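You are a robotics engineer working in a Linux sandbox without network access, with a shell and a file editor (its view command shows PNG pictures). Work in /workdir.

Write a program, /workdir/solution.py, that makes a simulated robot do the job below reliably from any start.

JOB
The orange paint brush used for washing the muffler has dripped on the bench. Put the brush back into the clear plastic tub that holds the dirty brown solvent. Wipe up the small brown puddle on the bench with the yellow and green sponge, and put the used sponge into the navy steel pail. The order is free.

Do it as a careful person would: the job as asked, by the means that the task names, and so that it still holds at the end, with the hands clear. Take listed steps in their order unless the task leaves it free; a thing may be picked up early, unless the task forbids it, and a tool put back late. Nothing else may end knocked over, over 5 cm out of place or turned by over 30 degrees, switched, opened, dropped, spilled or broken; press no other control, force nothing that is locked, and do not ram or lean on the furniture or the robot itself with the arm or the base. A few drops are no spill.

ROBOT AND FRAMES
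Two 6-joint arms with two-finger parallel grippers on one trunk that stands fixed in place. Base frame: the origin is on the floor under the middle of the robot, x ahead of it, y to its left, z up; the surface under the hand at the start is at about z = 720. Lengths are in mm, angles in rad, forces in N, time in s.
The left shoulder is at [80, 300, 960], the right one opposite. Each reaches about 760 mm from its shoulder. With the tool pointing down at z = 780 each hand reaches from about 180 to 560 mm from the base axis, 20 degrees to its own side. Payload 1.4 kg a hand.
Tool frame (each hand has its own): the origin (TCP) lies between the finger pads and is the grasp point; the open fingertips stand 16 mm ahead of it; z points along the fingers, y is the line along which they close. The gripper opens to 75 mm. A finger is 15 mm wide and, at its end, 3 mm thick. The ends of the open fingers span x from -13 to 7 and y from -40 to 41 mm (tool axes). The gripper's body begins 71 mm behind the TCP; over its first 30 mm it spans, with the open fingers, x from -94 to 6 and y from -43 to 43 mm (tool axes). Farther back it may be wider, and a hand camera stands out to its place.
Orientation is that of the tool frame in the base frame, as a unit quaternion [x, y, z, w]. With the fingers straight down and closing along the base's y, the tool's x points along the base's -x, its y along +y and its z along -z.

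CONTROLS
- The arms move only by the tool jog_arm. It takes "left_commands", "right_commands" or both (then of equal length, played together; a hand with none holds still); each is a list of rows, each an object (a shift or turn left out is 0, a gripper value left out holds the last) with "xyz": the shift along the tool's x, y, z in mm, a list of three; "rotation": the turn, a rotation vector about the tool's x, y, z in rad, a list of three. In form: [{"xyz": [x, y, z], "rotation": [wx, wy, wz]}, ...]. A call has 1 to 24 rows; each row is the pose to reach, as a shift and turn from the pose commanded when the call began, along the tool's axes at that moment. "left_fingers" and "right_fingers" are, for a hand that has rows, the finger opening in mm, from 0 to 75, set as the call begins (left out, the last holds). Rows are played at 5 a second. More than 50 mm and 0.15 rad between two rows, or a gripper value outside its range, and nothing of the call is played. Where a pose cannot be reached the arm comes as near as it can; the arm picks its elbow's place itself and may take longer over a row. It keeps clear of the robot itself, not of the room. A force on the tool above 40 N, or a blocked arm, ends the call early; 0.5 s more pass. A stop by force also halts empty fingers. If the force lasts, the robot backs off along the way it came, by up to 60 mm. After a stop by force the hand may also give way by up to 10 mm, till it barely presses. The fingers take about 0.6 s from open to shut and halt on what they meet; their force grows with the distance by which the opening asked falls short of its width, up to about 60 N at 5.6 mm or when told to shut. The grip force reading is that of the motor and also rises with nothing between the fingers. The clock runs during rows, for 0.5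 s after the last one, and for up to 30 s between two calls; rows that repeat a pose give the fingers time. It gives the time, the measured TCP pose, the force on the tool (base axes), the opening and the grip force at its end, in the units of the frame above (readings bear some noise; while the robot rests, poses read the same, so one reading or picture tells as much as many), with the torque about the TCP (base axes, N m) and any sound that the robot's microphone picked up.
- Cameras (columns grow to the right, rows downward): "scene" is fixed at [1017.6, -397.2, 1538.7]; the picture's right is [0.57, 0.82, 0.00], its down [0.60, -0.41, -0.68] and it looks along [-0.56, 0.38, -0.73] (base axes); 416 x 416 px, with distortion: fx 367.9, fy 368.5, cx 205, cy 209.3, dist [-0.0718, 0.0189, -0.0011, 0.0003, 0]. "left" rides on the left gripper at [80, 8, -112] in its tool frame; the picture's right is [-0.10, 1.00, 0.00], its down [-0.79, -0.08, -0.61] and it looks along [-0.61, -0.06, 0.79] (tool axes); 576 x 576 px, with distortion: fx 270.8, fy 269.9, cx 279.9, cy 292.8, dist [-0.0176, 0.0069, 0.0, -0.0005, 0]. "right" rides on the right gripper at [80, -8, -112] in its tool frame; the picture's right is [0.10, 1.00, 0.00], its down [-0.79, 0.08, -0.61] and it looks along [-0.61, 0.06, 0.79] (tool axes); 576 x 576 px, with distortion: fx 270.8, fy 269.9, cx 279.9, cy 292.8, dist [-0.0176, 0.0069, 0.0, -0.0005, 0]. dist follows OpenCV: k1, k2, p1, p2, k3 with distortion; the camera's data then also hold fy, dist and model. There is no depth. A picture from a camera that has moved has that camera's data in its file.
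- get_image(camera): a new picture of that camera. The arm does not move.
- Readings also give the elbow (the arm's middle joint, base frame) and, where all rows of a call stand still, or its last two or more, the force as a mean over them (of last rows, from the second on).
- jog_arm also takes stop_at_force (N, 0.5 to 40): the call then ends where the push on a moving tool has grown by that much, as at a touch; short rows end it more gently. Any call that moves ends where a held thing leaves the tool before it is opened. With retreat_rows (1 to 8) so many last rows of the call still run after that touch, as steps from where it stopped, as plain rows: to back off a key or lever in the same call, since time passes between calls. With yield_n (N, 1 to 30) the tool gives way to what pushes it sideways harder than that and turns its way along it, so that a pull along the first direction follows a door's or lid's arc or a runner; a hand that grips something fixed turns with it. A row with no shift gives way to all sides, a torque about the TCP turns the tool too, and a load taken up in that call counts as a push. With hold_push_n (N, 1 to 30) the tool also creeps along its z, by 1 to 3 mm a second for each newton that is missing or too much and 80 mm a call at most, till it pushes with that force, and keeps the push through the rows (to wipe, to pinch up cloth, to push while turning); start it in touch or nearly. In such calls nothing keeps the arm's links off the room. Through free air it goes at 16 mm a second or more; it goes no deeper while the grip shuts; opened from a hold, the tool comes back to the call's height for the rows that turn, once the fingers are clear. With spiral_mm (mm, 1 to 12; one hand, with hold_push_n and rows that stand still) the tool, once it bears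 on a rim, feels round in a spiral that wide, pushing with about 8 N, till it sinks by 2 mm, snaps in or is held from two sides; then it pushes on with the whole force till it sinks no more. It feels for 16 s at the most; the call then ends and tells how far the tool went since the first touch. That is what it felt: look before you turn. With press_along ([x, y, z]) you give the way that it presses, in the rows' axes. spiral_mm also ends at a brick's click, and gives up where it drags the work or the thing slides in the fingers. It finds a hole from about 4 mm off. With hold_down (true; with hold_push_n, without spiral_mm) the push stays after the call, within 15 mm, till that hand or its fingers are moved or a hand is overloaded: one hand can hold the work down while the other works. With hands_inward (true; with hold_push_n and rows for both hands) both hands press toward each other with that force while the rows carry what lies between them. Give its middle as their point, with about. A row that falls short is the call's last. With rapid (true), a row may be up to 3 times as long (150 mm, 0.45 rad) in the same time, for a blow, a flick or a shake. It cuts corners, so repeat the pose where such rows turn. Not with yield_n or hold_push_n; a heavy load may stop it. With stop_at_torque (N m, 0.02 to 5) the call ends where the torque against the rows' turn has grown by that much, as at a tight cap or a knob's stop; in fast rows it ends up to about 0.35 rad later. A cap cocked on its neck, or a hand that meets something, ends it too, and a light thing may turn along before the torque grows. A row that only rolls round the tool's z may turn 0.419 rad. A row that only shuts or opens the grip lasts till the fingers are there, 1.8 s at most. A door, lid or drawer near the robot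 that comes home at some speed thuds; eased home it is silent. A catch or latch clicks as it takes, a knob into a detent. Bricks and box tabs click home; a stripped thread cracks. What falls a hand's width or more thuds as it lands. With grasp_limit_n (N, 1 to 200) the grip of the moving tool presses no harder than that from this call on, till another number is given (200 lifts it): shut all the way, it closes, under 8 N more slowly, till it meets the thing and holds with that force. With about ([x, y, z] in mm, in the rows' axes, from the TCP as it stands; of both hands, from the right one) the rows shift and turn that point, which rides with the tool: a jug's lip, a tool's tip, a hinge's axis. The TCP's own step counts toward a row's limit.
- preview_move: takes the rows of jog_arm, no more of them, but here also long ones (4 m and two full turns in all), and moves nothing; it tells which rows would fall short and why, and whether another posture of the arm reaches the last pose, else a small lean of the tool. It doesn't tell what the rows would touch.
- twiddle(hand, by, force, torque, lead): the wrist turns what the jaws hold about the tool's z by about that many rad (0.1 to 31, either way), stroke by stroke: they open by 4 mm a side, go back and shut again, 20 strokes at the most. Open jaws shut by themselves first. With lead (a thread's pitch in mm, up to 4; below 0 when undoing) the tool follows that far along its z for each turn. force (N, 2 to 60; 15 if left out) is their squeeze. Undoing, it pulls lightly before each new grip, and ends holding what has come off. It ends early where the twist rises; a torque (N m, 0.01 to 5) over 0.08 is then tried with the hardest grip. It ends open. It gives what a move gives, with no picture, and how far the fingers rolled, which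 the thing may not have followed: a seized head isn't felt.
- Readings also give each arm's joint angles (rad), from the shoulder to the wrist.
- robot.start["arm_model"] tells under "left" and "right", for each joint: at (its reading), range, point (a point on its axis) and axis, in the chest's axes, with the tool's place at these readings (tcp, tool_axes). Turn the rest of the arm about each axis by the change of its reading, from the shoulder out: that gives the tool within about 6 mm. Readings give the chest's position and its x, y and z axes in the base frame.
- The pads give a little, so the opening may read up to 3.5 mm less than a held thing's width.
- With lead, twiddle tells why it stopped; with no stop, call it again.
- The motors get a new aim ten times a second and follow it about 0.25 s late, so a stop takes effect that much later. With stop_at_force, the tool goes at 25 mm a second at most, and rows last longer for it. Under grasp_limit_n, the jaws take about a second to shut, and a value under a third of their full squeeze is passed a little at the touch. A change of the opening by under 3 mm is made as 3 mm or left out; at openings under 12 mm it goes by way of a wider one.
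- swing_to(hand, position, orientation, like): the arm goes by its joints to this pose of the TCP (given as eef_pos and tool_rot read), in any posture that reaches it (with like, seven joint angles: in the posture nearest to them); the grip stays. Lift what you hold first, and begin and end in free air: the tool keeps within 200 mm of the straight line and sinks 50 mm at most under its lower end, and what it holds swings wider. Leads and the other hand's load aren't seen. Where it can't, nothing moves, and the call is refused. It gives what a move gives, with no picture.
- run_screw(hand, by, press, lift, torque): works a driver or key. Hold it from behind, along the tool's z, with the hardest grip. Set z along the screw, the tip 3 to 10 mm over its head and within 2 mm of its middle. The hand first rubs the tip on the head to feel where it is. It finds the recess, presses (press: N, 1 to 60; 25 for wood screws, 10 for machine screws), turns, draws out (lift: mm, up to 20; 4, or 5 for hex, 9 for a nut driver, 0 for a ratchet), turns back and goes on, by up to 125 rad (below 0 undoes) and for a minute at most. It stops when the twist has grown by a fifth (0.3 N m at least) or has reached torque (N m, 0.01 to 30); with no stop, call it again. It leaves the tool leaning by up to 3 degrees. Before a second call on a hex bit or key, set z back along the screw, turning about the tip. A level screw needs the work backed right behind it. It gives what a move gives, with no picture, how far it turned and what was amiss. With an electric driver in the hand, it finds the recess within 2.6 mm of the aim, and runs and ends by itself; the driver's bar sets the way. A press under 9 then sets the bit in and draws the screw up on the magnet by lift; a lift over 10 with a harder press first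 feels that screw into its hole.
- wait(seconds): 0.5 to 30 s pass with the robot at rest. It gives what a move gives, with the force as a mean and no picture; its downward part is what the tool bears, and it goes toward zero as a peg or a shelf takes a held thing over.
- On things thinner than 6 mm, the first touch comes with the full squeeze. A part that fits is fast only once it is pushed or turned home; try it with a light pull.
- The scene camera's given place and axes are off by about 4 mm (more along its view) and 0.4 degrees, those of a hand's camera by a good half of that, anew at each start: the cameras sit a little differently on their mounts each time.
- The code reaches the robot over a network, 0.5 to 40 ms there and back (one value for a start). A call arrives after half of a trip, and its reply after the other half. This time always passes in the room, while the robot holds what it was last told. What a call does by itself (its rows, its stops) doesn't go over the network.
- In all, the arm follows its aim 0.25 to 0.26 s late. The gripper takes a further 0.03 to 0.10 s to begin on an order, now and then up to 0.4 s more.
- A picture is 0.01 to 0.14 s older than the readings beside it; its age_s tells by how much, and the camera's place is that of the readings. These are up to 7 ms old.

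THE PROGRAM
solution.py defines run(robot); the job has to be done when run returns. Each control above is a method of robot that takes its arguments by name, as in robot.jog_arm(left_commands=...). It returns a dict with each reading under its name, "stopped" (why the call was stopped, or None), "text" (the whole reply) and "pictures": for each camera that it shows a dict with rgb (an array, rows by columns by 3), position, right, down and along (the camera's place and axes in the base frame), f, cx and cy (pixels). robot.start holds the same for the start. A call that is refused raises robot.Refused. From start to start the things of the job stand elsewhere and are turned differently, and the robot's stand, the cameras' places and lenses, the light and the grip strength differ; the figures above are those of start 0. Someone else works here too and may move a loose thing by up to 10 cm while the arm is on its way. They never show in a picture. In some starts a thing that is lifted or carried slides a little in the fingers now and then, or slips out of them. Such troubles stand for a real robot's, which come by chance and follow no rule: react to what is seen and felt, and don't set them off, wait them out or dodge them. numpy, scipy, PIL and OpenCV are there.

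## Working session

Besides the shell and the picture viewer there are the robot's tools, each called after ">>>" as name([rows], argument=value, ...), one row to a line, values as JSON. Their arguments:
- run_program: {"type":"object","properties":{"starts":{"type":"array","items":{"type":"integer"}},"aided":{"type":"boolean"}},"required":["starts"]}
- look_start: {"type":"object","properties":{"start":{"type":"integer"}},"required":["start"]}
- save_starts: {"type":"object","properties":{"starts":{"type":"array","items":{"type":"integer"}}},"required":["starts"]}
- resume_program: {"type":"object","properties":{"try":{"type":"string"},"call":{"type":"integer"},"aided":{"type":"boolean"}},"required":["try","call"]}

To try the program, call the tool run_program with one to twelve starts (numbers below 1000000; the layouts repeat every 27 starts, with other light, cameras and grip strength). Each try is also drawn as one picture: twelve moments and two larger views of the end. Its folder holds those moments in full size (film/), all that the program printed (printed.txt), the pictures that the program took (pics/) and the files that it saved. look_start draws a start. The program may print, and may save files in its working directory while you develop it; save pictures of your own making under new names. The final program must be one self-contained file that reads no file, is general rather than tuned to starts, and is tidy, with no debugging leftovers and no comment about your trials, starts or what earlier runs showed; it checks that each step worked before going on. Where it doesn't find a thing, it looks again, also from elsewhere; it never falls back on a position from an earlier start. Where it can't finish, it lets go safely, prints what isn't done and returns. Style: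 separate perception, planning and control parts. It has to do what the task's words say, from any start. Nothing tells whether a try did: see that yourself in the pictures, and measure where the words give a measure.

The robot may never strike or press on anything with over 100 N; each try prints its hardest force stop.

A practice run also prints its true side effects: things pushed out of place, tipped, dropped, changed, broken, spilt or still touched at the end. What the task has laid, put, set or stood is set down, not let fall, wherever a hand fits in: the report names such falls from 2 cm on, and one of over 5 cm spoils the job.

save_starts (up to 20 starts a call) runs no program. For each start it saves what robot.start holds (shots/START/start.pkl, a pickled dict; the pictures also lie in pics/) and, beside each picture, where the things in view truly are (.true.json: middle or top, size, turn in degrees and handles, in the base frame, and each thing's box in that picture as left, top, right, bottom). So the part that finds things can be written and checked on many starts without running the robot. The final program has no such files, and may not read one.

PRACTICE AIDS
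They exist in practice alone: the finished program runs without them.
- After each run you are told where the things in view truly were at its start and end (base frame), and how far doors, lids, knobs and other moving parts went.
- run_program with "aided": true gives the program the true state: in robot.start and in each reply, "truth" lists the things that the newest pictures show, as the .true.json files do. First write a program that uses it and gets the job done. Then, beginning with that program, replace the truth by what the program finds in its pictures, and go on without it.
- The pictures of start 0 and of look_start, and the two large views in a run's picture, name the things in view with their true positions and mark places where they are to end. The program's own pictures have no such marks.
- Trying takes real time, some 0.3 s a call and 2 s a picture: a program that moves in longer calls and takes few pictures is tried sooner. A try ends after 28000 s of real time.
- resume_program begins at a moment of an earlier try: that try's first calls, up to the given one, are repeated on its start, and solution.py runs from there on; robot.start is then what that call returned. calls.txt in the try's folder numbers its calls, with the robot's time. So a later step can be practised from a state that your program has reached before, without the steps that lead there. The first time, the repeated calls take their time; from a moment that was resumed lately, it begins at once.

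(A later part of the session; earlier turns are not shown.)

```bash
cd /workdir && cat src/b_camera.py
```

```text
# ======================================================================================
# Perception: pictures and calibration
# ======================================================================================

WORK_AREA = (220.0, 900.0, -500.0, 440.0)


class Sheet:
    """A level grid of points over the bench on which pictures are laid out."""

    def __init__(self, area=WORK_AREA, cell=1.0):
        self.corner, self.cell = np.array([area[0], area[2]]), cell
        self.x, self.y = np.meshgrid(np.arange(area[0], area[1], cell), np.arange(area[2], area[3], cell))

    @classmethod
    def around(cls, point, half, cell=1.0):
        return cls((point[0] - half, point[0] + half, point[1] - half, point[1] + half), cell)

    def points(self, height):
        return np.stack([self.x, self.y, np.full_like(self.x, height)], axis=-1)

    def to_bench(self, cells):
        return self.corner + np.asarray(cells, float) * self.cell

    def to_cells(self, points):
        return (np.asarray(points, float)[..., :2] - self.corner) / self.cell


class View:
    """One picture with its lens and its camera's pose, which the calibration refines."""

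    def __init__(self, camera, picture):
        self.camera = camera
        self.rgb = np.ascontiguousarray(picture["rgb"], dtype=np.uint8)
        u, _, v = np.linalg.svd(np.array([picture["right"], picture["down"], picture["along"]], float).T)
        self.given = pose(picture["position"], u @ v)
        self.pose = self.given
        self.focal = float(picture["f"])
        self.lens = np.array([[self.focal, 0, picture["cx"]],
                              [0, picture.get("fy", self.focal), picture["cy"]], [0, 0, 1]], float)
        self.distortion = np.array(picture.get("dist", np.zeros(5)), float)
        self.open = np.ones(self.rgb.shape[:2], np.uint8)
        self.joints = None

    @property
    def position(self):
        return self.pose[:3, 3]

    def project(self, points):
        local = (np.asarray(points, float) - self.position) @ self.pose[:3, :3]
        depth = np.maximum(local[..., 2], 1e-3)
        x, y = np.clip(local[..., 0] / depth, -1.6, 1.6), np.clip(local[..., 1] / depth, -1.6, 1.6)
        k1, k2, p1, p2, k3 = self.distortion
        r = x * x + y * y
        radial = 1 + r * (k1 + r * (k2 + r * k3))
        column = self.lens[0, 0] * (x * radial + 2 * p1 * x * y + p2 * (r + 2 * x * x)) + self.lens[0, 2]
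        row = self.lens[1, 1] * (y * radial + p1 * (r + 2 * y * y) + 2 * p2 * x * y) + self.lens[1, 2]
        return np.where(local[..., 2:] > 1.0, np.stack([column, row], axis=-1), -1000.0)

    def rays(self, pixels):
        """The directions of pixels in the camera's axes."""
        flat = cv2.undistortPoints(np.array(pixels, float).reshape(-1, 1, 2), self.lens, self.distortion)
        return np.c_[flat.reshape(-1, 2), np.ones(len(flat))]

    def land(self, rays, height):
        """Where rays meet the level plane at that height."""
        directions = rays @ self.pose[:3, :3].T
        return self.position + directions * ((height - self.position[2]) / np.minimum(directions[:, 2:], -1e-3))

    def sample(self, image, points):
        """The image's values at a two-dimensional array of points in space; 0 outside."""
        pixels = self.project(points).astype(np.float32)
        return cv2.remap(image, pixels[..., 0], pixels[..., 1], cv2.INTER_LINEAR)

    def sees(self, points):
        """Whether points fall in the picture and clear of the camera's own hand."""
        points = np.asarray(points, float)
        grid = points if points.ndim == 3 else points.reshape(1, -1, 3)
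        return (self.sample(self.open * 255, grid) == 255).reshape(points.shape[:-1])

    def footprint(self, points):
        """The length that one pixel covers on a level surface at these points."""
        offset = np.asarray(points, float) - self.position
        return np.sum(offset ** 2, axis=-1) / (self.focal * np.maximum(-offset[..., 2], 1.0))

    def hide(self, points, grow=3):
        """Marks the outline of a convex body as hidden."""
        local = (points - self.position) @ self.pose[:3, :3]
        pixels = self.project(points[local[:, 2] > 5.0])
        if len(pixels) >= 3:
            hull = cv2.convexHull(pixels.astype(np.int32))
            cv2.fillConvexPoly(self.open, hull, 0)
            cv2.polylines(self.open, [hull], True, 0, 2 * grow)


def blur(image, sigma):
    return cv2.GaussianBlur(np.asarray(image, np.float32), (0, 0), sigma)


def masked_blur(image, mask, sigma):
    return blur(image * mask, sigma) / (blur(mask, sigma) + 1e-6)


class Calibration:
    """Fits the arms' joint offsets and the cameras' mounts so that all pictures agree on the bench's marks."""

    HAND_SPREAD = np.r_[np.radians([1.5, 0.8, 1.2, 1.5, 1.5, 1.5]), 2.5, 2.5, 3.0, np.radians([0.3] * 3)]
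    SCENE_SPREAD = np.r_[4.0, 4.0, 8.0, np.radians([0.4] * 3)]
    HAND_PLAY = np.r_[1.2, 1.2, 1.2, np.radians([0.25] * 3)]
    SCENE_PLAY = np.r_[0.05, 0.05, 0.05, np.radians([0.005] * 3)]
    SLOTS = {"left": slice(0, 12), "right": slice(12, 24), "scene": slice(24, 30)}
    PARTNERS = 7

    def __init__(self, mounts):
        self.mounts = mounts
        self.spread = np.r_[self.HAND_SPREAD, self.HAND_SPREAD, self.SCENE_SPREAD]
        self.errors = np.zeros(len(self.spread))
        self.views, self.marks, self.pairs = [], [], []
        self.sheet = Sheet(cell=1.25)
        self.sift = cv2.SIFT_create(1200, contrastThreshold=0.02)

    def joint_offsets(self, hand):
        return self.errors[self.SLOTS[hand]][:6]

    def true_pose(self, hand, read):
        return tool_pose(hand, solve_joints(hand, read)[0] + self.joint_offsets(hand))

    def read_pose(self, hand, true):
        return tool_pose(hand, solve_joints(hand, true)[0] - self.joint_offsets(hand))

    def camera_mount(self, hand):
        return self.mounts[hand] @ twist(self.errors[self.SLOTS[hand]][6:])

    def predict(self, view, errors=None):
        own = (self.errors if errors is None else errors)[self.SLOTS[view.camera]]
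        if view.camera == "scene":
            return view.given @ twist(own)
        return tool_pose(view.camera, view.joints + own[:6]) @ self.mounts[view.camera] @ twist(own[6:])

    def links(self, camera):
        """How many pairs of pictures tie that camera to the others."""
        return sum(camera in (self.views[a].camera, self.views[b].camera) for a, b, _, _ in self.pairs)

    def add(self, view):
        marks = self._find_marks(view)
        if marks is None:
            return
        found = [(other, self._match(view, marks, other)) for other in range(len(self.views))
                 if "scene" != view.camera or "scene" != self.views[other].camera]
        found = sorted((item for item in found if item[1] is not None),
                       key=lambda item: (self.views[item[0]].camera != "scene", -len(item[1][0])))
        for other, (mine, theirs) in found[:self.PARTNERS]:
            self.pairs.append((len(self.views), other, marks[0][mine], self.marks[other][0][theirs]))
        self.views.append(view)
        self.marks.append(marks)

    def _find_marks(self, view):
        points = self.sheet.points(BENCH)
        usable = view.sees(points) & (view.footprint(points) < 5.0)
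        usable = cv2.erode(usable.astype(np.uint8), np.ones((7, 7), np.uint8))
        grey = cv2.cvtColor(view.rgb, cv2.COLOR_RGB2GRAY).astype(np.float32)
        shade = blur(np.log(view.sample(blur(grey, 0.6), points) + 8.0), 0.8)
        detail = np.clip(128 + 500 * (shade - masked_blur(shade, usable, 12)) * usable, 0, 255).astype(np.uint8)
        spots = {}
        for spot in self.sift.detect(detail, usable):
            spot.angle = 0.0
            spots[spot.pt] = spot
        if len(spots) < 12:
            return None
        spots, looks = self.sift.compute(detail, list(spots.values()))
        places = self.sheet.to_bench([spot.pt for spot in spots])
        return view.rays(view.project(np.c_[places, np.full(len(places), BENCH)])), looks

    def _match(self, view, marks, other):
        here = view.land(marks[0], BENCH)[:, :2]
        there = self.views[other].land(self.marks[other][0], BENCH)[:, :2]
        a, b = marks[1], self.marks[other][1]
        unlike = np.sum(a * a, axis=1)[:, None] + np.sum(b * b, axis=1) - 2 * a @ b.T
        apart = np.sum(here ** 2, axis=1)[:, None] + np.sum(there ** 2, axis=1) - 2 * here @ there.T
        unlike[apart > 70.0 ** 2] = 1e8
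        best, second = np.partition(unlike, 1, axis=1)[:, :2].T
        mine = np.flatnonzero((best < 0.64 * second) & (best < 330.0 ** 2))
        if len(mine) < 12:
            return None
        theirs = np.argmin(unlike[mine], axis=1)
        _, agree = cv2.findHomography(here[mine], there[theirs], cv2.RANSAC, 2.0)
        if agree is None or agree.sum() < 12:
            return None
        keep = np.flatnonzero(agree)
        keep = keep[::len(keep) // 60 + 1]
        return mine[keep], theirs[keep]

    @staticmethod
    def _landing(view, rays):
        """Where rays meet the bench, how that changes with the camera's pose, and its blur."""
        points = view.land(rays, BENCH)
        arms = points - view.position
        axes = view.pose[:3, :3].T
        motion = np.concatenate([np.broadcast_to(axes, (len(arms), 3, 3)), np.cross(axes, arms[:, None])], axis=1)
        slide = motion[..., :2] - motion[..., 2:] * (arms[:, :2] / arms[:, 2:])[:, None]
        return points[:, :2], slide.transpose(0, 2, 1), view.footprint(points)

    def solve(self, rounds=7):
        shared = len(self.errors)
        size = shared + 6 * len(self.views)
        block = [np.arange(6) + shared + 6 * index for index in range(len(self.views))]
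        for left_over in reversed(range(rounds)):
            normal, gradient = np.zeros((size, size)), np.zeros(size)

            def account(columns, slopes, misfit):
                normal[np.ix_(columns, columns)] += slopes.T @ slopes
                gradient[columns] += slopes.T @ misfit

            account(np.arange(shared), np.diag(1 / self.spread), self.errors / self.spread)
            for view, columns in zip(self.views, block):
                play = self.SCENE_PLAY if view.camera == "scene" else self.HAND_PLAY
                own = np.arange(shared)[self.SLOTS[view.camera]]
                expected = self.predict(view)
                slopes = np.array([difference(expected, self.predict(view, self.errors + nudge)) / nudge.sum()
                                   for nudge in np.diag(self.spread * 0.05)[own]]).T
                account(np.r_[own, columns], np.c_[-slopes, np.eye(6)] / play[:, None],
                        difference(expected, view.pose) / play)
            tolerance = max(1.0, 2.5 ** (left_over - 2))
            for a, b, rays_a, rays_b in self.pairs:
                place_a, slope_a, blur_a = self._landing(self.views[a], rays_a)
                place_b, slope_b, blur_b = self._landing(self.views[b], rays_b)
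                noise = 0.5 + 0.4 * np.hypot(blur_a, blur_b)
                gap = np.linalg.norm(place_a - place_b, axis=1) / (noise * tolerance)
                weight = 1 / (noise * np.sqrt(1 + gap ** 2))
                slopes = np.concatenate([slope_a, -slope_b], axis=2) * weight[:, None, None]
                account(np.r_[block[a], block[b]], slopes.reshape(-1, 12),
                        ((place_a - place_b) * weight[:, None]).ravel())
            step = -np.linalg.solve(normal, gradient)
            self.errors = self.errors + step[:shared]
            for view, columns in zip(self.views, block):
                view.pose = view.pose @ twist(step[columns])


def hide_own_hand(view, tool, width):
    for side in (1, -1):
        view.hide(apply(tool, finger_corners(side, width)), grow=9)
    view.hide(apply(tool, box_corners((-94, -48, -101), (10, 48, -58))), grow=9)
    view.hide(apply(tool, box_corners((-75, -35, -200), (-10, 35, -90))), grow=9)
```

```bash
cd /workdir && cat src/d_shapes.py src/f_control.py
```

```text
# ======================================================================================
# Planning: the shapes of the hand and of the things, and paths clear of them
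# ======================================================================================

def finger_corners(side, opening):
    """The corners of one wedge-shaped finger in the tool's axes: four at its tip, four at its root."""
    tip = [(x, side * (opening / 2 + y), FINGERTIP) for x in (-13.0, 7.0) for y in (0.0, 3.0)]
    root = [(x, side * (opening / 2 + y), -62.0) for x in (-90.0, 7.0) for y in (0.0, 28.0)]
    return np.array(tip + root)


def box_corners(low, high):
    return np.array(list(itertools.product(*zip(low, high))), float)


def box_balls(low, high, spacing=15.0):
    """Points all over a box, as balls (x, y, z, radius) without radius."""
    counts = np.ceil((np.array(high) - low) / spacing).astype(int) + 1
    points = np.array(list(itertools.product(*map(np.linspace, low, high, counts))))
    return np.c_[points, np.zeros(len(points))]


def rod_balls(start, end, radius, count):
    return np.c_[np.linspace(start, end, count), np.full(count, radius)]


def moved(frame, balls):
    return np.c_[apply(frame, balls[:, :3]), balls[:, 3]]


class HandShape:
    """The fingers and the rest of a hand, with what it holds, as balls in the tool's axes."""

    def __init__(self, hand, opening, load=None):
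        self.hand = hand
        edges = []
        for side in (1, -1):
            corners = finger_corners(side, opening)
            corners = np.vstack([corners[:4], (corners[0:2] + corners[2:4]) / 2,
                                 corners[4:], (corners[4:6] + corners[6:8]) / 2])
            edges += [rod_balls(corners[index], corners[index + 6], 0.0, 9) for index in range(6)]
        self.fingers = np.vstack(edges)
        self.body = np.vstack([
            box_balls((-94, -46, -101), (6, 46, -66), 20.0),
            rod_balls((-44, 0, -100), (-44, 0, -190), 31.0, 6),
            rod_balls((-10, 0, -114), (70, 8 * SIDE[hand], -114), 7.0, 10),
            [(82, 8 * SIDE[hand], -114, 17.0)]])
        self.load = np.zeros((0, 4)) if load is None else load

    def limbs(self, joints):
        """The balls of the hand's body and of the arm, in the base frame."""
        places, tool = arm_chain(self.hand, joints)
        return np.vstack([moved(tool, self.body), rod_balls(places[1], places[2], 40.0, 8),
                          rod_balls(places[2], places[3], 38.0, 3), [np.r_[places[4], 42.0]]])

    def whole(self, joints):
        tool = tool_pose(self.hand, joints)
        return np.vstack([self.limbs(joints), moved(tool, self.fingers), moved(tool, self.load)])


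def rectangle_distance(offsets, halves):
    """The signed distance of points from a box about the origin, in any number of dimensions."""
    beyond = np.abs(offsets) - halves
    return np.linalg.norm(np.maximum(beyond, 0), axis=1) + np.minimum(beyond.max(axis=1), 0)


class Floor:
    """The bench top."""

    @staticmethod
    def distance(points):
        return points[:, 2] - BENCH


class Block:
    """A box that stands on the bench."""

    def __init__(self, frame, size):
        self.into, self.halves = inverse(shifted(frame, UP * size[2] / 2)), np.array(size) / 2

    def distance(self, points):
        return rectangle_distance(apply(self.into, points), self.halves)


class Drum:
    """The pail taken as solid, or with hollow, its wall alone."""

    def __init__(self, frame, hollow=False):
        self.middle, self.hollow = frame[:2, 3], hollow

    def distance(self, points):
        out = np.linalg.norm(points[:, :2] - self.middle, axis=1)
        across = (out - (PAIL_RADIUS - 4.0), 4.0) if self.hollow else (out, PAIL_RADIUS)
        return rectangle_distance(np.c_[across[0], points[:, 2] - BENCH], (across[1], PAIL_HEIGHT))


class Basin:
    """The tub's sloping wall."""

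    def __init__(self, frame):
        self.into = inverse(frame)

    def distance(self, points):
        local = apply(self.into, points)
        inset = 5.0 + 5.0 * np.clip(1 - local[:, 2] / TUB_SIZE[2], 0, 1)
        across = rectangle_distance(local[:, :2], TUB_SIZE[:2] / 2) + inset
        return rectangle_distance(np.c_[across, local[:, 2]], (4.0, TUB_SIZE[2]))


class Cluster:
    """Balls, such as those of the other arm."""

    def __init__(self, balls):
        self.balls = balls

    def distance(self, points):
        apart = np.linalg.norm(points[:, None] - self.balls[:, :3], axis=2) - self.balls[:, 3]
        return apart.min(axis=1)


def clearance(balls, obstacles):
    if len(balls) == 0:
        return math.inf
    return min((float(np.min(thing.distance(balls[:, :3]) - balls[:, 3])) for thing in obstacles), default=math.inf)


class Chest:
    """The robot's own cross bar."""

    @staticmethod
    def distance(points):
        return rectangle_distance(points - (0.0, 0.0, 870.0), (110.0, 400.0, 50.0))


def joint_steps(start, goal, step=0.05):
    return np.linspace(start, goal, int(np.max(np.abs(goal - start) / (1, 1, 1, 1.5, 1.5, 3)) / step) + 2)


def plan_route(shape, start, goal, obstacles):
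    """Joint waypoints from start to goal that keep the arm clear, or None."""
    ends = min(clearance(shape.whole(joints), obstacles) for joints in (start, goal))
    needed = min(25.0, ends - 4.0)

    def free(a, b):
        return all(clearance(shape.whole(joints), obstacles) >= needed for joints in joint_steps(a, b)[1:-1])

    def raised(joints, lift, fold):
        return np.clip(joints + (0, -lift, fold, 0, 0, 0), JOINT_LOW + 0.1, JOINT_HIGH - 0.1)

    if free(start, goal):
        return [goal]
    for lift, fold in itertools.product((0.15, 0.3, 0.45, 0.65, 0.9), (0.0, 0.25, -0.25)):
        first, middle, last = (raised(joints, lift, fold) for joints in (start, (start + goal) / 2, goal))
        for stops in ([middle], [first, last]):
            chain = [start] + stops + [goal]
            if (all(clearance(shape.whole(joints), obstacles) >= needed for joints in stops)
                    and all(free(a, b) for a, b in zip(chain, chain[1:]))):
                return chain[1:]
    return None


# ======================================================================================
# Control: the arms and the cameras
# ======================================================================================

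def read_tool(reading, hand):
    return pose(reading[hand + "_eef_pos"], Rotation.from_quat(reading[hand + "_tool_rot"]).as_matrix())


class Arm:
    """One arm. It is given true poses and turns them into the rows that its motors need."""

    MOST_ROWS = 24

    def __init__(self, robot, hand, calibration):
        self.robot, self.hand, self.calibration = robot, hand, calibration
        self.reading = robot.start
        self.command = read_tool(self.reading, hand)
        self.home = solve_joints(hand, self.command)[0]
        self.opening = FULL_OPENING
        self.load = None

    @property
    def pose(self):
        return self.calibration.true_pose(self.hand, read_tool(self.reading, self.hand))

    @property
    def aim(self):
        return self.calibration.true_pose(self.hand, self.command)

    @property
    def joints(self):
        return solve_joints(self.hand, self.aim)[0]

    @property
    def width(self):
        return float(self.reading[self.hand + "_width"])

    @property
    def shape(self):
        return HandShape(self.hand, max(self.width, self.opening), self.load)

    def play(self, poses, **options):
        """Goes through closely spaced poses. Returns whether it came to their end unstopped."""
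        goals = [self.calibration.read_pose(self.hand, tool) for tool in poses]
        for first in range(0, len(goals), self.MOST_ROWS):
            part = goals[first:first + self.MOST_ROWS]
            steps = [difference(self.command, goal) for goal in part]
            rows = [{"xyz": step[:3].tolist(), "rotation": step[3:].tolist()} for step in steps]
            self.reading = self.robot.jog_arm(**{self.hand + "_commands": rows}, **options)
            measured = read_tool(self.reading, self.hand)
            if self.reading["stopped"]:
                self.command = measured
                return False
            self.command = part[-1]
        return True

    def slide(self, *goals, step=20.0, **options):
        """Goes in straight lines through the goals."""
        poses, last = [], self.aim
        for goal in goals:
            way = difference(last, goal)
            count = int(max(np.linalg.norm(way[:3]) / step, np.linalg.norm(way[3:]) / (step * 0.004))) + 1
            poses += [between(last, goal, share) for share in np.linspace(0, 1, count + 1)[1:]]
            last = goal
        return self.play(poses + [last], **options)

    def swing(self, waypoints):
        """Goes through joint waypoints, more gently with a load."""
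        step = 32.0 if self.load is None else 22.0
        chain = [self.joints] + list(waypoints)
        fine = [tool_pose(self.hand, joints) for a, b in zip(chain, chain[1:]) for joints in joint_steps(a, b, 0.006)]
        poses = [self.aim]
        for tool, following in zip(fine, fine[1:]):
            way = difference(poses[-1], following)
            if np.linalg.norm(way[:3]) > step or np.linalg.norm(way[3:]) > step * 0.004:
                poses.append(tool)
        return self.play(poses[1:] + [fine[-1]] * 2)

    def settle(self, goal, tolerance=2.0):
        """Makes up for the distance by which the soft joints come to rest off the goal."""
        self.slide(goal)
        for _ in range(2):
            if np.linalg.norm(self.pose[:3, 3] - goal[:3, 3]) < tolerance:
                break
            self.command = read_tool(self.reading, self.hand)
            self.slide(goal)

    def fingers(self, opening, force=200.0):
        self.opening = float(opening)
        self.play([self.aim] * 3, grasp_limit_n=force, **{self.hand + "_fingers": self.opening})


class Eyes:
    """Takes pictures and places them by the calibration."""

    def __init__(self, robot):
        self.robot = robot
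        first = {camera: View(camera, picture) for camera, picture in robot.start["pictures"].items()}
        self.calibration = Calibration(
            {hand: inverse(read_tool(robot.start, hand)) @ first[hand].given for hand in HANDS})
        self.arms = {hand: Arm(robot, hand, self.calibration) for hand in HANDS}
        self.first = [self._enter(first[camera]) for camera in ("scene",) + HANDS]

    def look(self, camera, calibrate=True):
        view = View(camera, self.robot.get_image(camera=camera)["pictures"][camera])
        return self._enter(view, calibrate)

    def _enter(self, view, calibrate=True):
        if view.camera in HANDS:
            mount = self.calibration.mounts[view.camera]
            view.joints = solve_joints(view.camera, view.given @ inverse(mount))[0]
            hide_own_hand(view, view.given @ inverse(mount), self.arms[view.camera].width)
        view.pose = self.calibration.predict(view)
        if calibrate:
            self.calibration.add(view)
            self.calibration.solve()
        return view
```

```bash
cd /workdir && cat dev/common.py dev/exp.py dev/e3.py dev/e5.py dev/pail1.py build.sh pm.py mont.py
```

```text
import sys,pickle,time,json,glob,os
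def load(*parts):
    src=''.join(open(f).read() for f in sorted(glob.glob('/workdir/src/*.py')) if os.path.basename(f)[0] in parts[0])
    return compile(src,'src','exec')
def truth(s):
    import numpy as np, math
    T={}
    for t in json.load(open(f'/workdir/shots/{s%27}/pics/000_scene.true.json'))['things']: T.update(conv(t))
    return T
def conv(t):
    import numpy as np, math
    n=t['name']; c=t['centre']
    def fp(y):
        M=np.eye(4); M[:2,:2]=[[math.cos(y),-math.sin(y)],[math.sin(y),math.cos(y)]]; M[:3,3]=[c[0],c[1],720]; return M
    if n=='sponge':
        k=np.array(t['corners'])[:,:2]; e=[k[1]-k[0]+k[2]-k[3],k[2]-k[1]+k[3]-k[0]]; e=max(e,key=np.linalg.norm); return {'sponge':fp(math.atan2(e[1],e[0]))}
    if 'brush' in n: return {'brush':fp(math.radians(t['yaw']))}
    if 'tub' in n: return {'tub':fp(math.radians(t['yaw']+90))}
    if 'pail' in n: return {'pail':fp(0)}
    return {}
import pickle
np.set_printoptions(precision=1,suppress=True,linewidth=200)
def say(*a):
    with open('log.txt','a') as f: print(*a,file=f)
def tell(A,tag=''):
    r=A.reading;h=A.hand
    say(tag,h[0],'t',r['time'],'pos',A.pose[:3,3],'err',A.pose[:3,3]-A.aim[:3,3],'F',r[h+'_wrist_force'],'w',r[h+'_width'],'g',r[h+'_grip_force'],(r['stopped'] or '')[:90],[l for l in r['text'].split('\n') if not l.startswith(('time:','left_','right_','chest','stopped')) and 'joints allow' not in l],'q',np.round(r[h+'_joint angles'],2).tolist() if 0 else '')
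def conv(t):
    n=t['name']; c=t['centre']
    if n=='sponge':
        k=np.array(t['corners'])[:,:2]; e=[k[1]-k[0]+k[2]-k[3],k[2]-k[1]+k[3]-k[0]]; e=max(e,key=np.linalg.norm); return {'sponge':flat_pose(c[0],c[1],math.atan2(e[1],e[0]))}
    if 'brush' in n: return {'brush':flat_pose(c[0],c[1],math.radians(t['yaw']))}
    if 'tub' in n: return {'tub':flat_pose(c[0],c[1],math.radians(t['yaw']+90))}
    if 'pail' in n: return {'pail':flat_pose(c[0],c[1],0)}
    if 'shield' in n: return {'puddle':flat_pose(c[0]-252,c[1]-203,0)}
    return {}
def truths(r):
    T={}
    for t in r['truth']: T.update(conv(t))
    return T
def raw(robot,name):
    r=robot.get_image(camera='scene'); t=[t for t in r['truth'] if name in t['name']]; say('   truth',t); return truths(r)
def obstacles(T): return [Floor,Chest,Drum(T['pail']),Block(T['tub'],TUB_SIZE)]
def go(A,G,T):
    q=solve_joints(A.hand,G)[0]; w=plan_route(A.shape,A.joints,q,obstacles(T)); assert w is not None; return A.swing(w)
def survey(E,T,hands=HANDS):
    for h in hands:
        A=E.arms[h]; s=SIDE[h]
        for p,yaw,lean in (((400,190*s,930),-1.0*s,0.1),((440,60*s,950),0.5*s,0.25),((380,60*s,930),-0.3*s,0.1)):
            G=pose(p,downward(yaw,lean))
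            if reach(h,G) is None: G=pose(p,turn('z',bearing(h,p))@turn('y',-0.25)@downward(yaw-bearing(h,p)))
            go(A,G,T); E.look(h)
        if h=='left' and len(hands)>1 or h=='right': A.swing([A.home])
def plan_sponge(h,T):
    S=T['sponge']; obs=obstacles(T)[1:]; sh=HandShape(h,75); best=None
    for flip,off,lean,side in itertools.product((0,np.pi),(0,-12,12,-24,24),range(-20,55,5),(0,-6,6,-12,12)):
        R=downward(flip,np.radians(lean),np.radians(side))
        G=S@pose(np.array([off,0,11+abs(side)*.5])-R@[-3,0,16],R); q=reach(h,G)
        if q is None: continue
        cost=abs(lean)/10+abs(side)/3+abs(off)/8
        if best and cost>=best[0]: continue
        if clearance(sh.limbs(q),obs+[Floor])<10 or clearance(moved(G,sh.fingers),obs)<5: continue
        best=(cost,G,(off,lean,side))
    say('grasp',best[2]); return best[1]
def hover(h,G,up=60):
    for back in (0,10,20,30,45,60):
        b=bearing(h,G[:3,3]); H=shifted(G,UP*up-back*np.array([math.cos(b),math.sin(b),0]))
        if reach(h,H,0.03,3) is not None: return H
def run(robot):
    T=truths(robot.start); E=Eyes(robot); survey(E,T,['left']); A=E.arms['left']
    G=plan_sponge('left',T); H=hover('left',G); go(A,H,T); tell(A,'H'); E.look('left'); 
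    T.update(raw(robot,'sponge')); G=plan_sponge('left',T); H=hover('left',G)
    A.settle(hover('left',G,40)); E.look('left'); tell(A,'hover')
    A.slide(G,step=8); tell(A,'down')
    A.fingers(0,15); tell(A,'shut')
    g=inverse(T['sponge'])@A.pose
    A.slide(H); tell(A,'lift'); say(solve_joints('left',A.command),A.reading['left_joint angles']); A.play([A.aim]*5); tell(A,'still')
    c=T['puddle'][:2,3]; yaw=wrap(yaw_of(g)-np.pi); 
    W=lambda x,y,z: flat_pose(c[0]+x,c[1]+y,-yaw+0.0,BENCH+z)@g
    go(A,W(-20,-60,50),T); tell(A,'over')
    A.slide(W(-20,-60,8),step=10); tell(A,'near')
    for z in (2,-4,-8,-12):
        A.slide(W(-20,-60,z),step=10); tell(A,'z%d'%z)
    raw(robot,'sponge'); E.look('left',False)
    A.slide(W(-20,0,-12),step=10); tell(A,'stroke'); raw(robot,'sponge'); E.look('left',False)
    A.slide(W(-20,50,-12),step=10); tell(A,'stroke'); 
    A.slide(W(-20,50,60)); A.slide(W(20,0,100)); E.look('left',False); raw(robot,'sponge')
def run(robot):
    T=truths(robot.start); E=Eyes(robot); survey(E,T,['right']); A=E.arms['right']; h='right'
    P=T['pail'][:3,3]; b=bearing(h,P); d=np.array([math.cos(b),math.sin(b),0]); r=np.linalg.norm((P-arm_base(h))[:2])
    D=Drum(T['pail'],True)
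    if r<660:
        # hook
        for lean in range(0,60,5):
            R=downward(b,np.radians(lean)); G=pose(P+UP*120-d*(88-35*np.tan(np.radians(lean))-25)-R@[-3,0,16],R)
            if reach(h,G,spare=10) is not None and reach(h,shifted(G,UP*50-d*10),spare=4) is not None: break
        say('lean',lean); A.fingers(30)
        go(A,shifted(G,UP*50-d*10),T); tell(A,'H'); E.look('right'); A.settle(G); tell(A,'in'); E.look('right',False)
        for back in (30,60,100):
            A.slide(shifted(G,-d*back),step=8); tell(A,'back%d'%back);  E.look('right',False); raw(robot,'pail')
        A.slide(shifted(A.pose,d*15)); A.slide(shifted(A.pose,UP*60)); raw(robot,'pail')
        return
    best=None; sh=HandShape(h,40)
    for phi,lean,side,flip in itertools.product(range(-90,91,10),range(-75,76,5),(0,),(0,np.pi)):
        a=b+np.pi+np.radians(phi); n=np.array([math.cos(a),math.sin(a),0])
        R=downward(a+np.pi/2+flip,np.radians(lean)); G=pose(P+n*90+UP*130-R@[-3,0,16],R)
        q=reach(h,G,spare=10)
        if q is None or reach(h,shifted(G,UP*45),spare=3) is None or reach(h,shifted(G,-d*(r-530))) is None: continue
        cost=abs(phi)+abs(lean)*1.5
        if best and cost>best[0]: continue
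        if clearance(sh.whole(q),[D])<6: continue
        best=(cost,G,(phi,lean,flip,q))
    say(best[2]); G=best[1]; A.fingers(40)
    go(A,shifted(G,UP*45),T); tell(A,'H'); E.look('right'); A.settle(shifted(G,UP*35)); A.settle(G); tell(A,'in'); E.look('right',False); raw(robot,'pail')
    A.fingers(0,40); tell(A,'shut'); E.look('right',False); raw(robot,'pail')
    for back in (60,r-530):
        A.slide(shifted(G,-d*back+UP*5),step=8); tell(A,'back%d'%back);  E.look('right',False); raw(robot,'pail')
    for back in (60,0):
        A.slide(shifted(G,-d*back+UP*5),step=8); tell(A,'back%d'%back);  raw(robot,'pail')
    A.fingers(40); A.slide(shifted(G,UP*45)); raw(robot,'pail')
import sys; sys.path.insert(0,'dev'); from common import *; exec(load('ad'))
np.set_printoptions(precision=0,suppress=True,linewidth=200)
h='right'; sh=HandShape(h,66); SP=box_balls((-45,-30,-16),(45,30,16),16)
def grip(a,s):  # sponge centre frame in tool
    R=downward(0,a); return inverse(pose(np.array([s,0,-3])-R@[-3,0,16],R))
rng=np.random.default_rng(0)
M=float(sys.argv[1])
for r in (580,610,640,670,700,740):
    P=flat_pose(60+r,-300,0); D=Drum(P,True)
    def ev(x):
        q=x[:6]; T=tool_pose(h,q); S=T@grip(x[6],x[7]*100)
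        B=np.vstack([sh.limbs(q),moved(T,sh.fingers)]); d=D.distance(B[:,:3])-B[:,3]; L=apply(S,SP[:,:3])
        return S[2,3],np.r_[d-M,B[:,2]-B[:,3]-728,88-3-np.linalg.norm(L[:,:2]-P[:2,3],axis=1),L[:,2]-724],T,S
    res=[]
    for k in range(30):
        roll=rng.uniform(-1.9,1.9); lean=np.clip((r-500)/300,0,1)+rng.uniform(-.1,.1)
        T=pose(P[:3,3]+[-20,0,rng.uniform(110,170)],turn('y',-lean)@downward(roll)); q=solve_joints(h,T)[0]
        x=np.r_[q,rng.uniform(-.5,.7),rng.uniform(-.3,.3)]
        lo=np.r_[JOINT_LOW+.07,-.5,-.3]; lo[2]=.55; hi=np.r_[JOINT_HIGH-.07,.75,.3]; x=np.clip(x,lo,hi)
        def f(x):
            z,c,_,_=ev(x); return np.r_[(z-735)*.1,np.minimum(c,0)]
        for w in (.1,.03):
            def f(x):
                z,c,_,_=ev(x); return np.r_[(z-735)*w,np.minimum(c,0)]
            o=least_squares(f,x,bounds=(lo,hi),max_nfev=80); x=o.x
        z,c,T,S=ev(o.x)
        if c.min()>-1.5: res.append((z,o.x,T,S))
    res.sort(key=lambda t:t[0])
    for z,x,T,S in res[:12:3]:
        print(r,'COM %.0f low %.0f'%(z,apply(S,SP[:,:3])[:,2].min()),'tcp',T[:3,3]-P[:3,3],'slope %.0f swing %.0f roll %.0f'%tuple(np.degrees([np.pi-x[1]-x[2]-x[3],x[4],x[5]])),'bend %.2f'%x[2],'grasp lean %.0f s %.0f'%(np.degrees(x[6]),x[7]*100),'sponge pitch %.0f'%np.degrees(np.arcsin(abs(S[2,0]))))
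#!/bin/bash
cd /workdir; cat $(ls src/*.py | grep -E "src/[$1]_") "${@:2}" > solution.py
import sys,glob,cv2,numpy as np
from mont import mont
run=sys.argv[1]; run=glob.glob(f'runs/{run}*')[0] if not run.startswith('runs') else run
fs=sorted(glob.glob(run+'/pics/*.png'))
pat=sys.argv[2]; fs=[f for f in fs if any(p in f.split('/')[-1] for p in pat.split(','))]
if len(sys.argv)>3: fs=eval('fs['+sys.argv[3]+']')
S=int(sys.argv[4]) if len(sys.argv)>4 else 400
ims=[]
for f in fs:
    im=cv2.resize(cv2.imread(f)[...,::-1],(S,S),interpolation=cv2.INTER_AREA); im=(255*(im/255.)**.75).astype(np.uint8).copy(); cv2.putText(im,f.split('/')[-1][:-4],(4,14),0,.5,(255,255,0),1); ims.append(im)
mont(ims,min(len(ims),1600//S),'v/a.png'); print(len(ims))
import sys,pickle,numpy as np,cv2
def mont(imgs,cols,out):
    h=max(i.shape[0] for i in imgs); w=max(i.shape[1] for i in imgs)
    rows=(len(imgs)+cols-1)//cols
    M=np.zeros((rows*h,cols*w,3),np.uint8)
    for k,i in enumerate(imgs):
        M[(k//cols)*h:(k//cols)*h+i.shape[0],(k%cols)*w:(k%cols)*w+i.shape[1]]=i
    cv2.imwrite(out,M[...,::-1])
if __name__=='__main__':
    cam=sys.argv[1]; ss=eval(sys.argv[2]); cols=int(sys.argv[3])
    ims=[]
    for s in ss:
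        d=pickle.load(open(f'shots/{s}/start.pkl','rb'))
        im=d['pictures'][cam]['rgb'].copy()
        cv2.putText(im,str(s),(5,20),0,0.7,(255,255,0),2)
        ims.append(im)
    mont(ims,cols,sys.argv[4])
```

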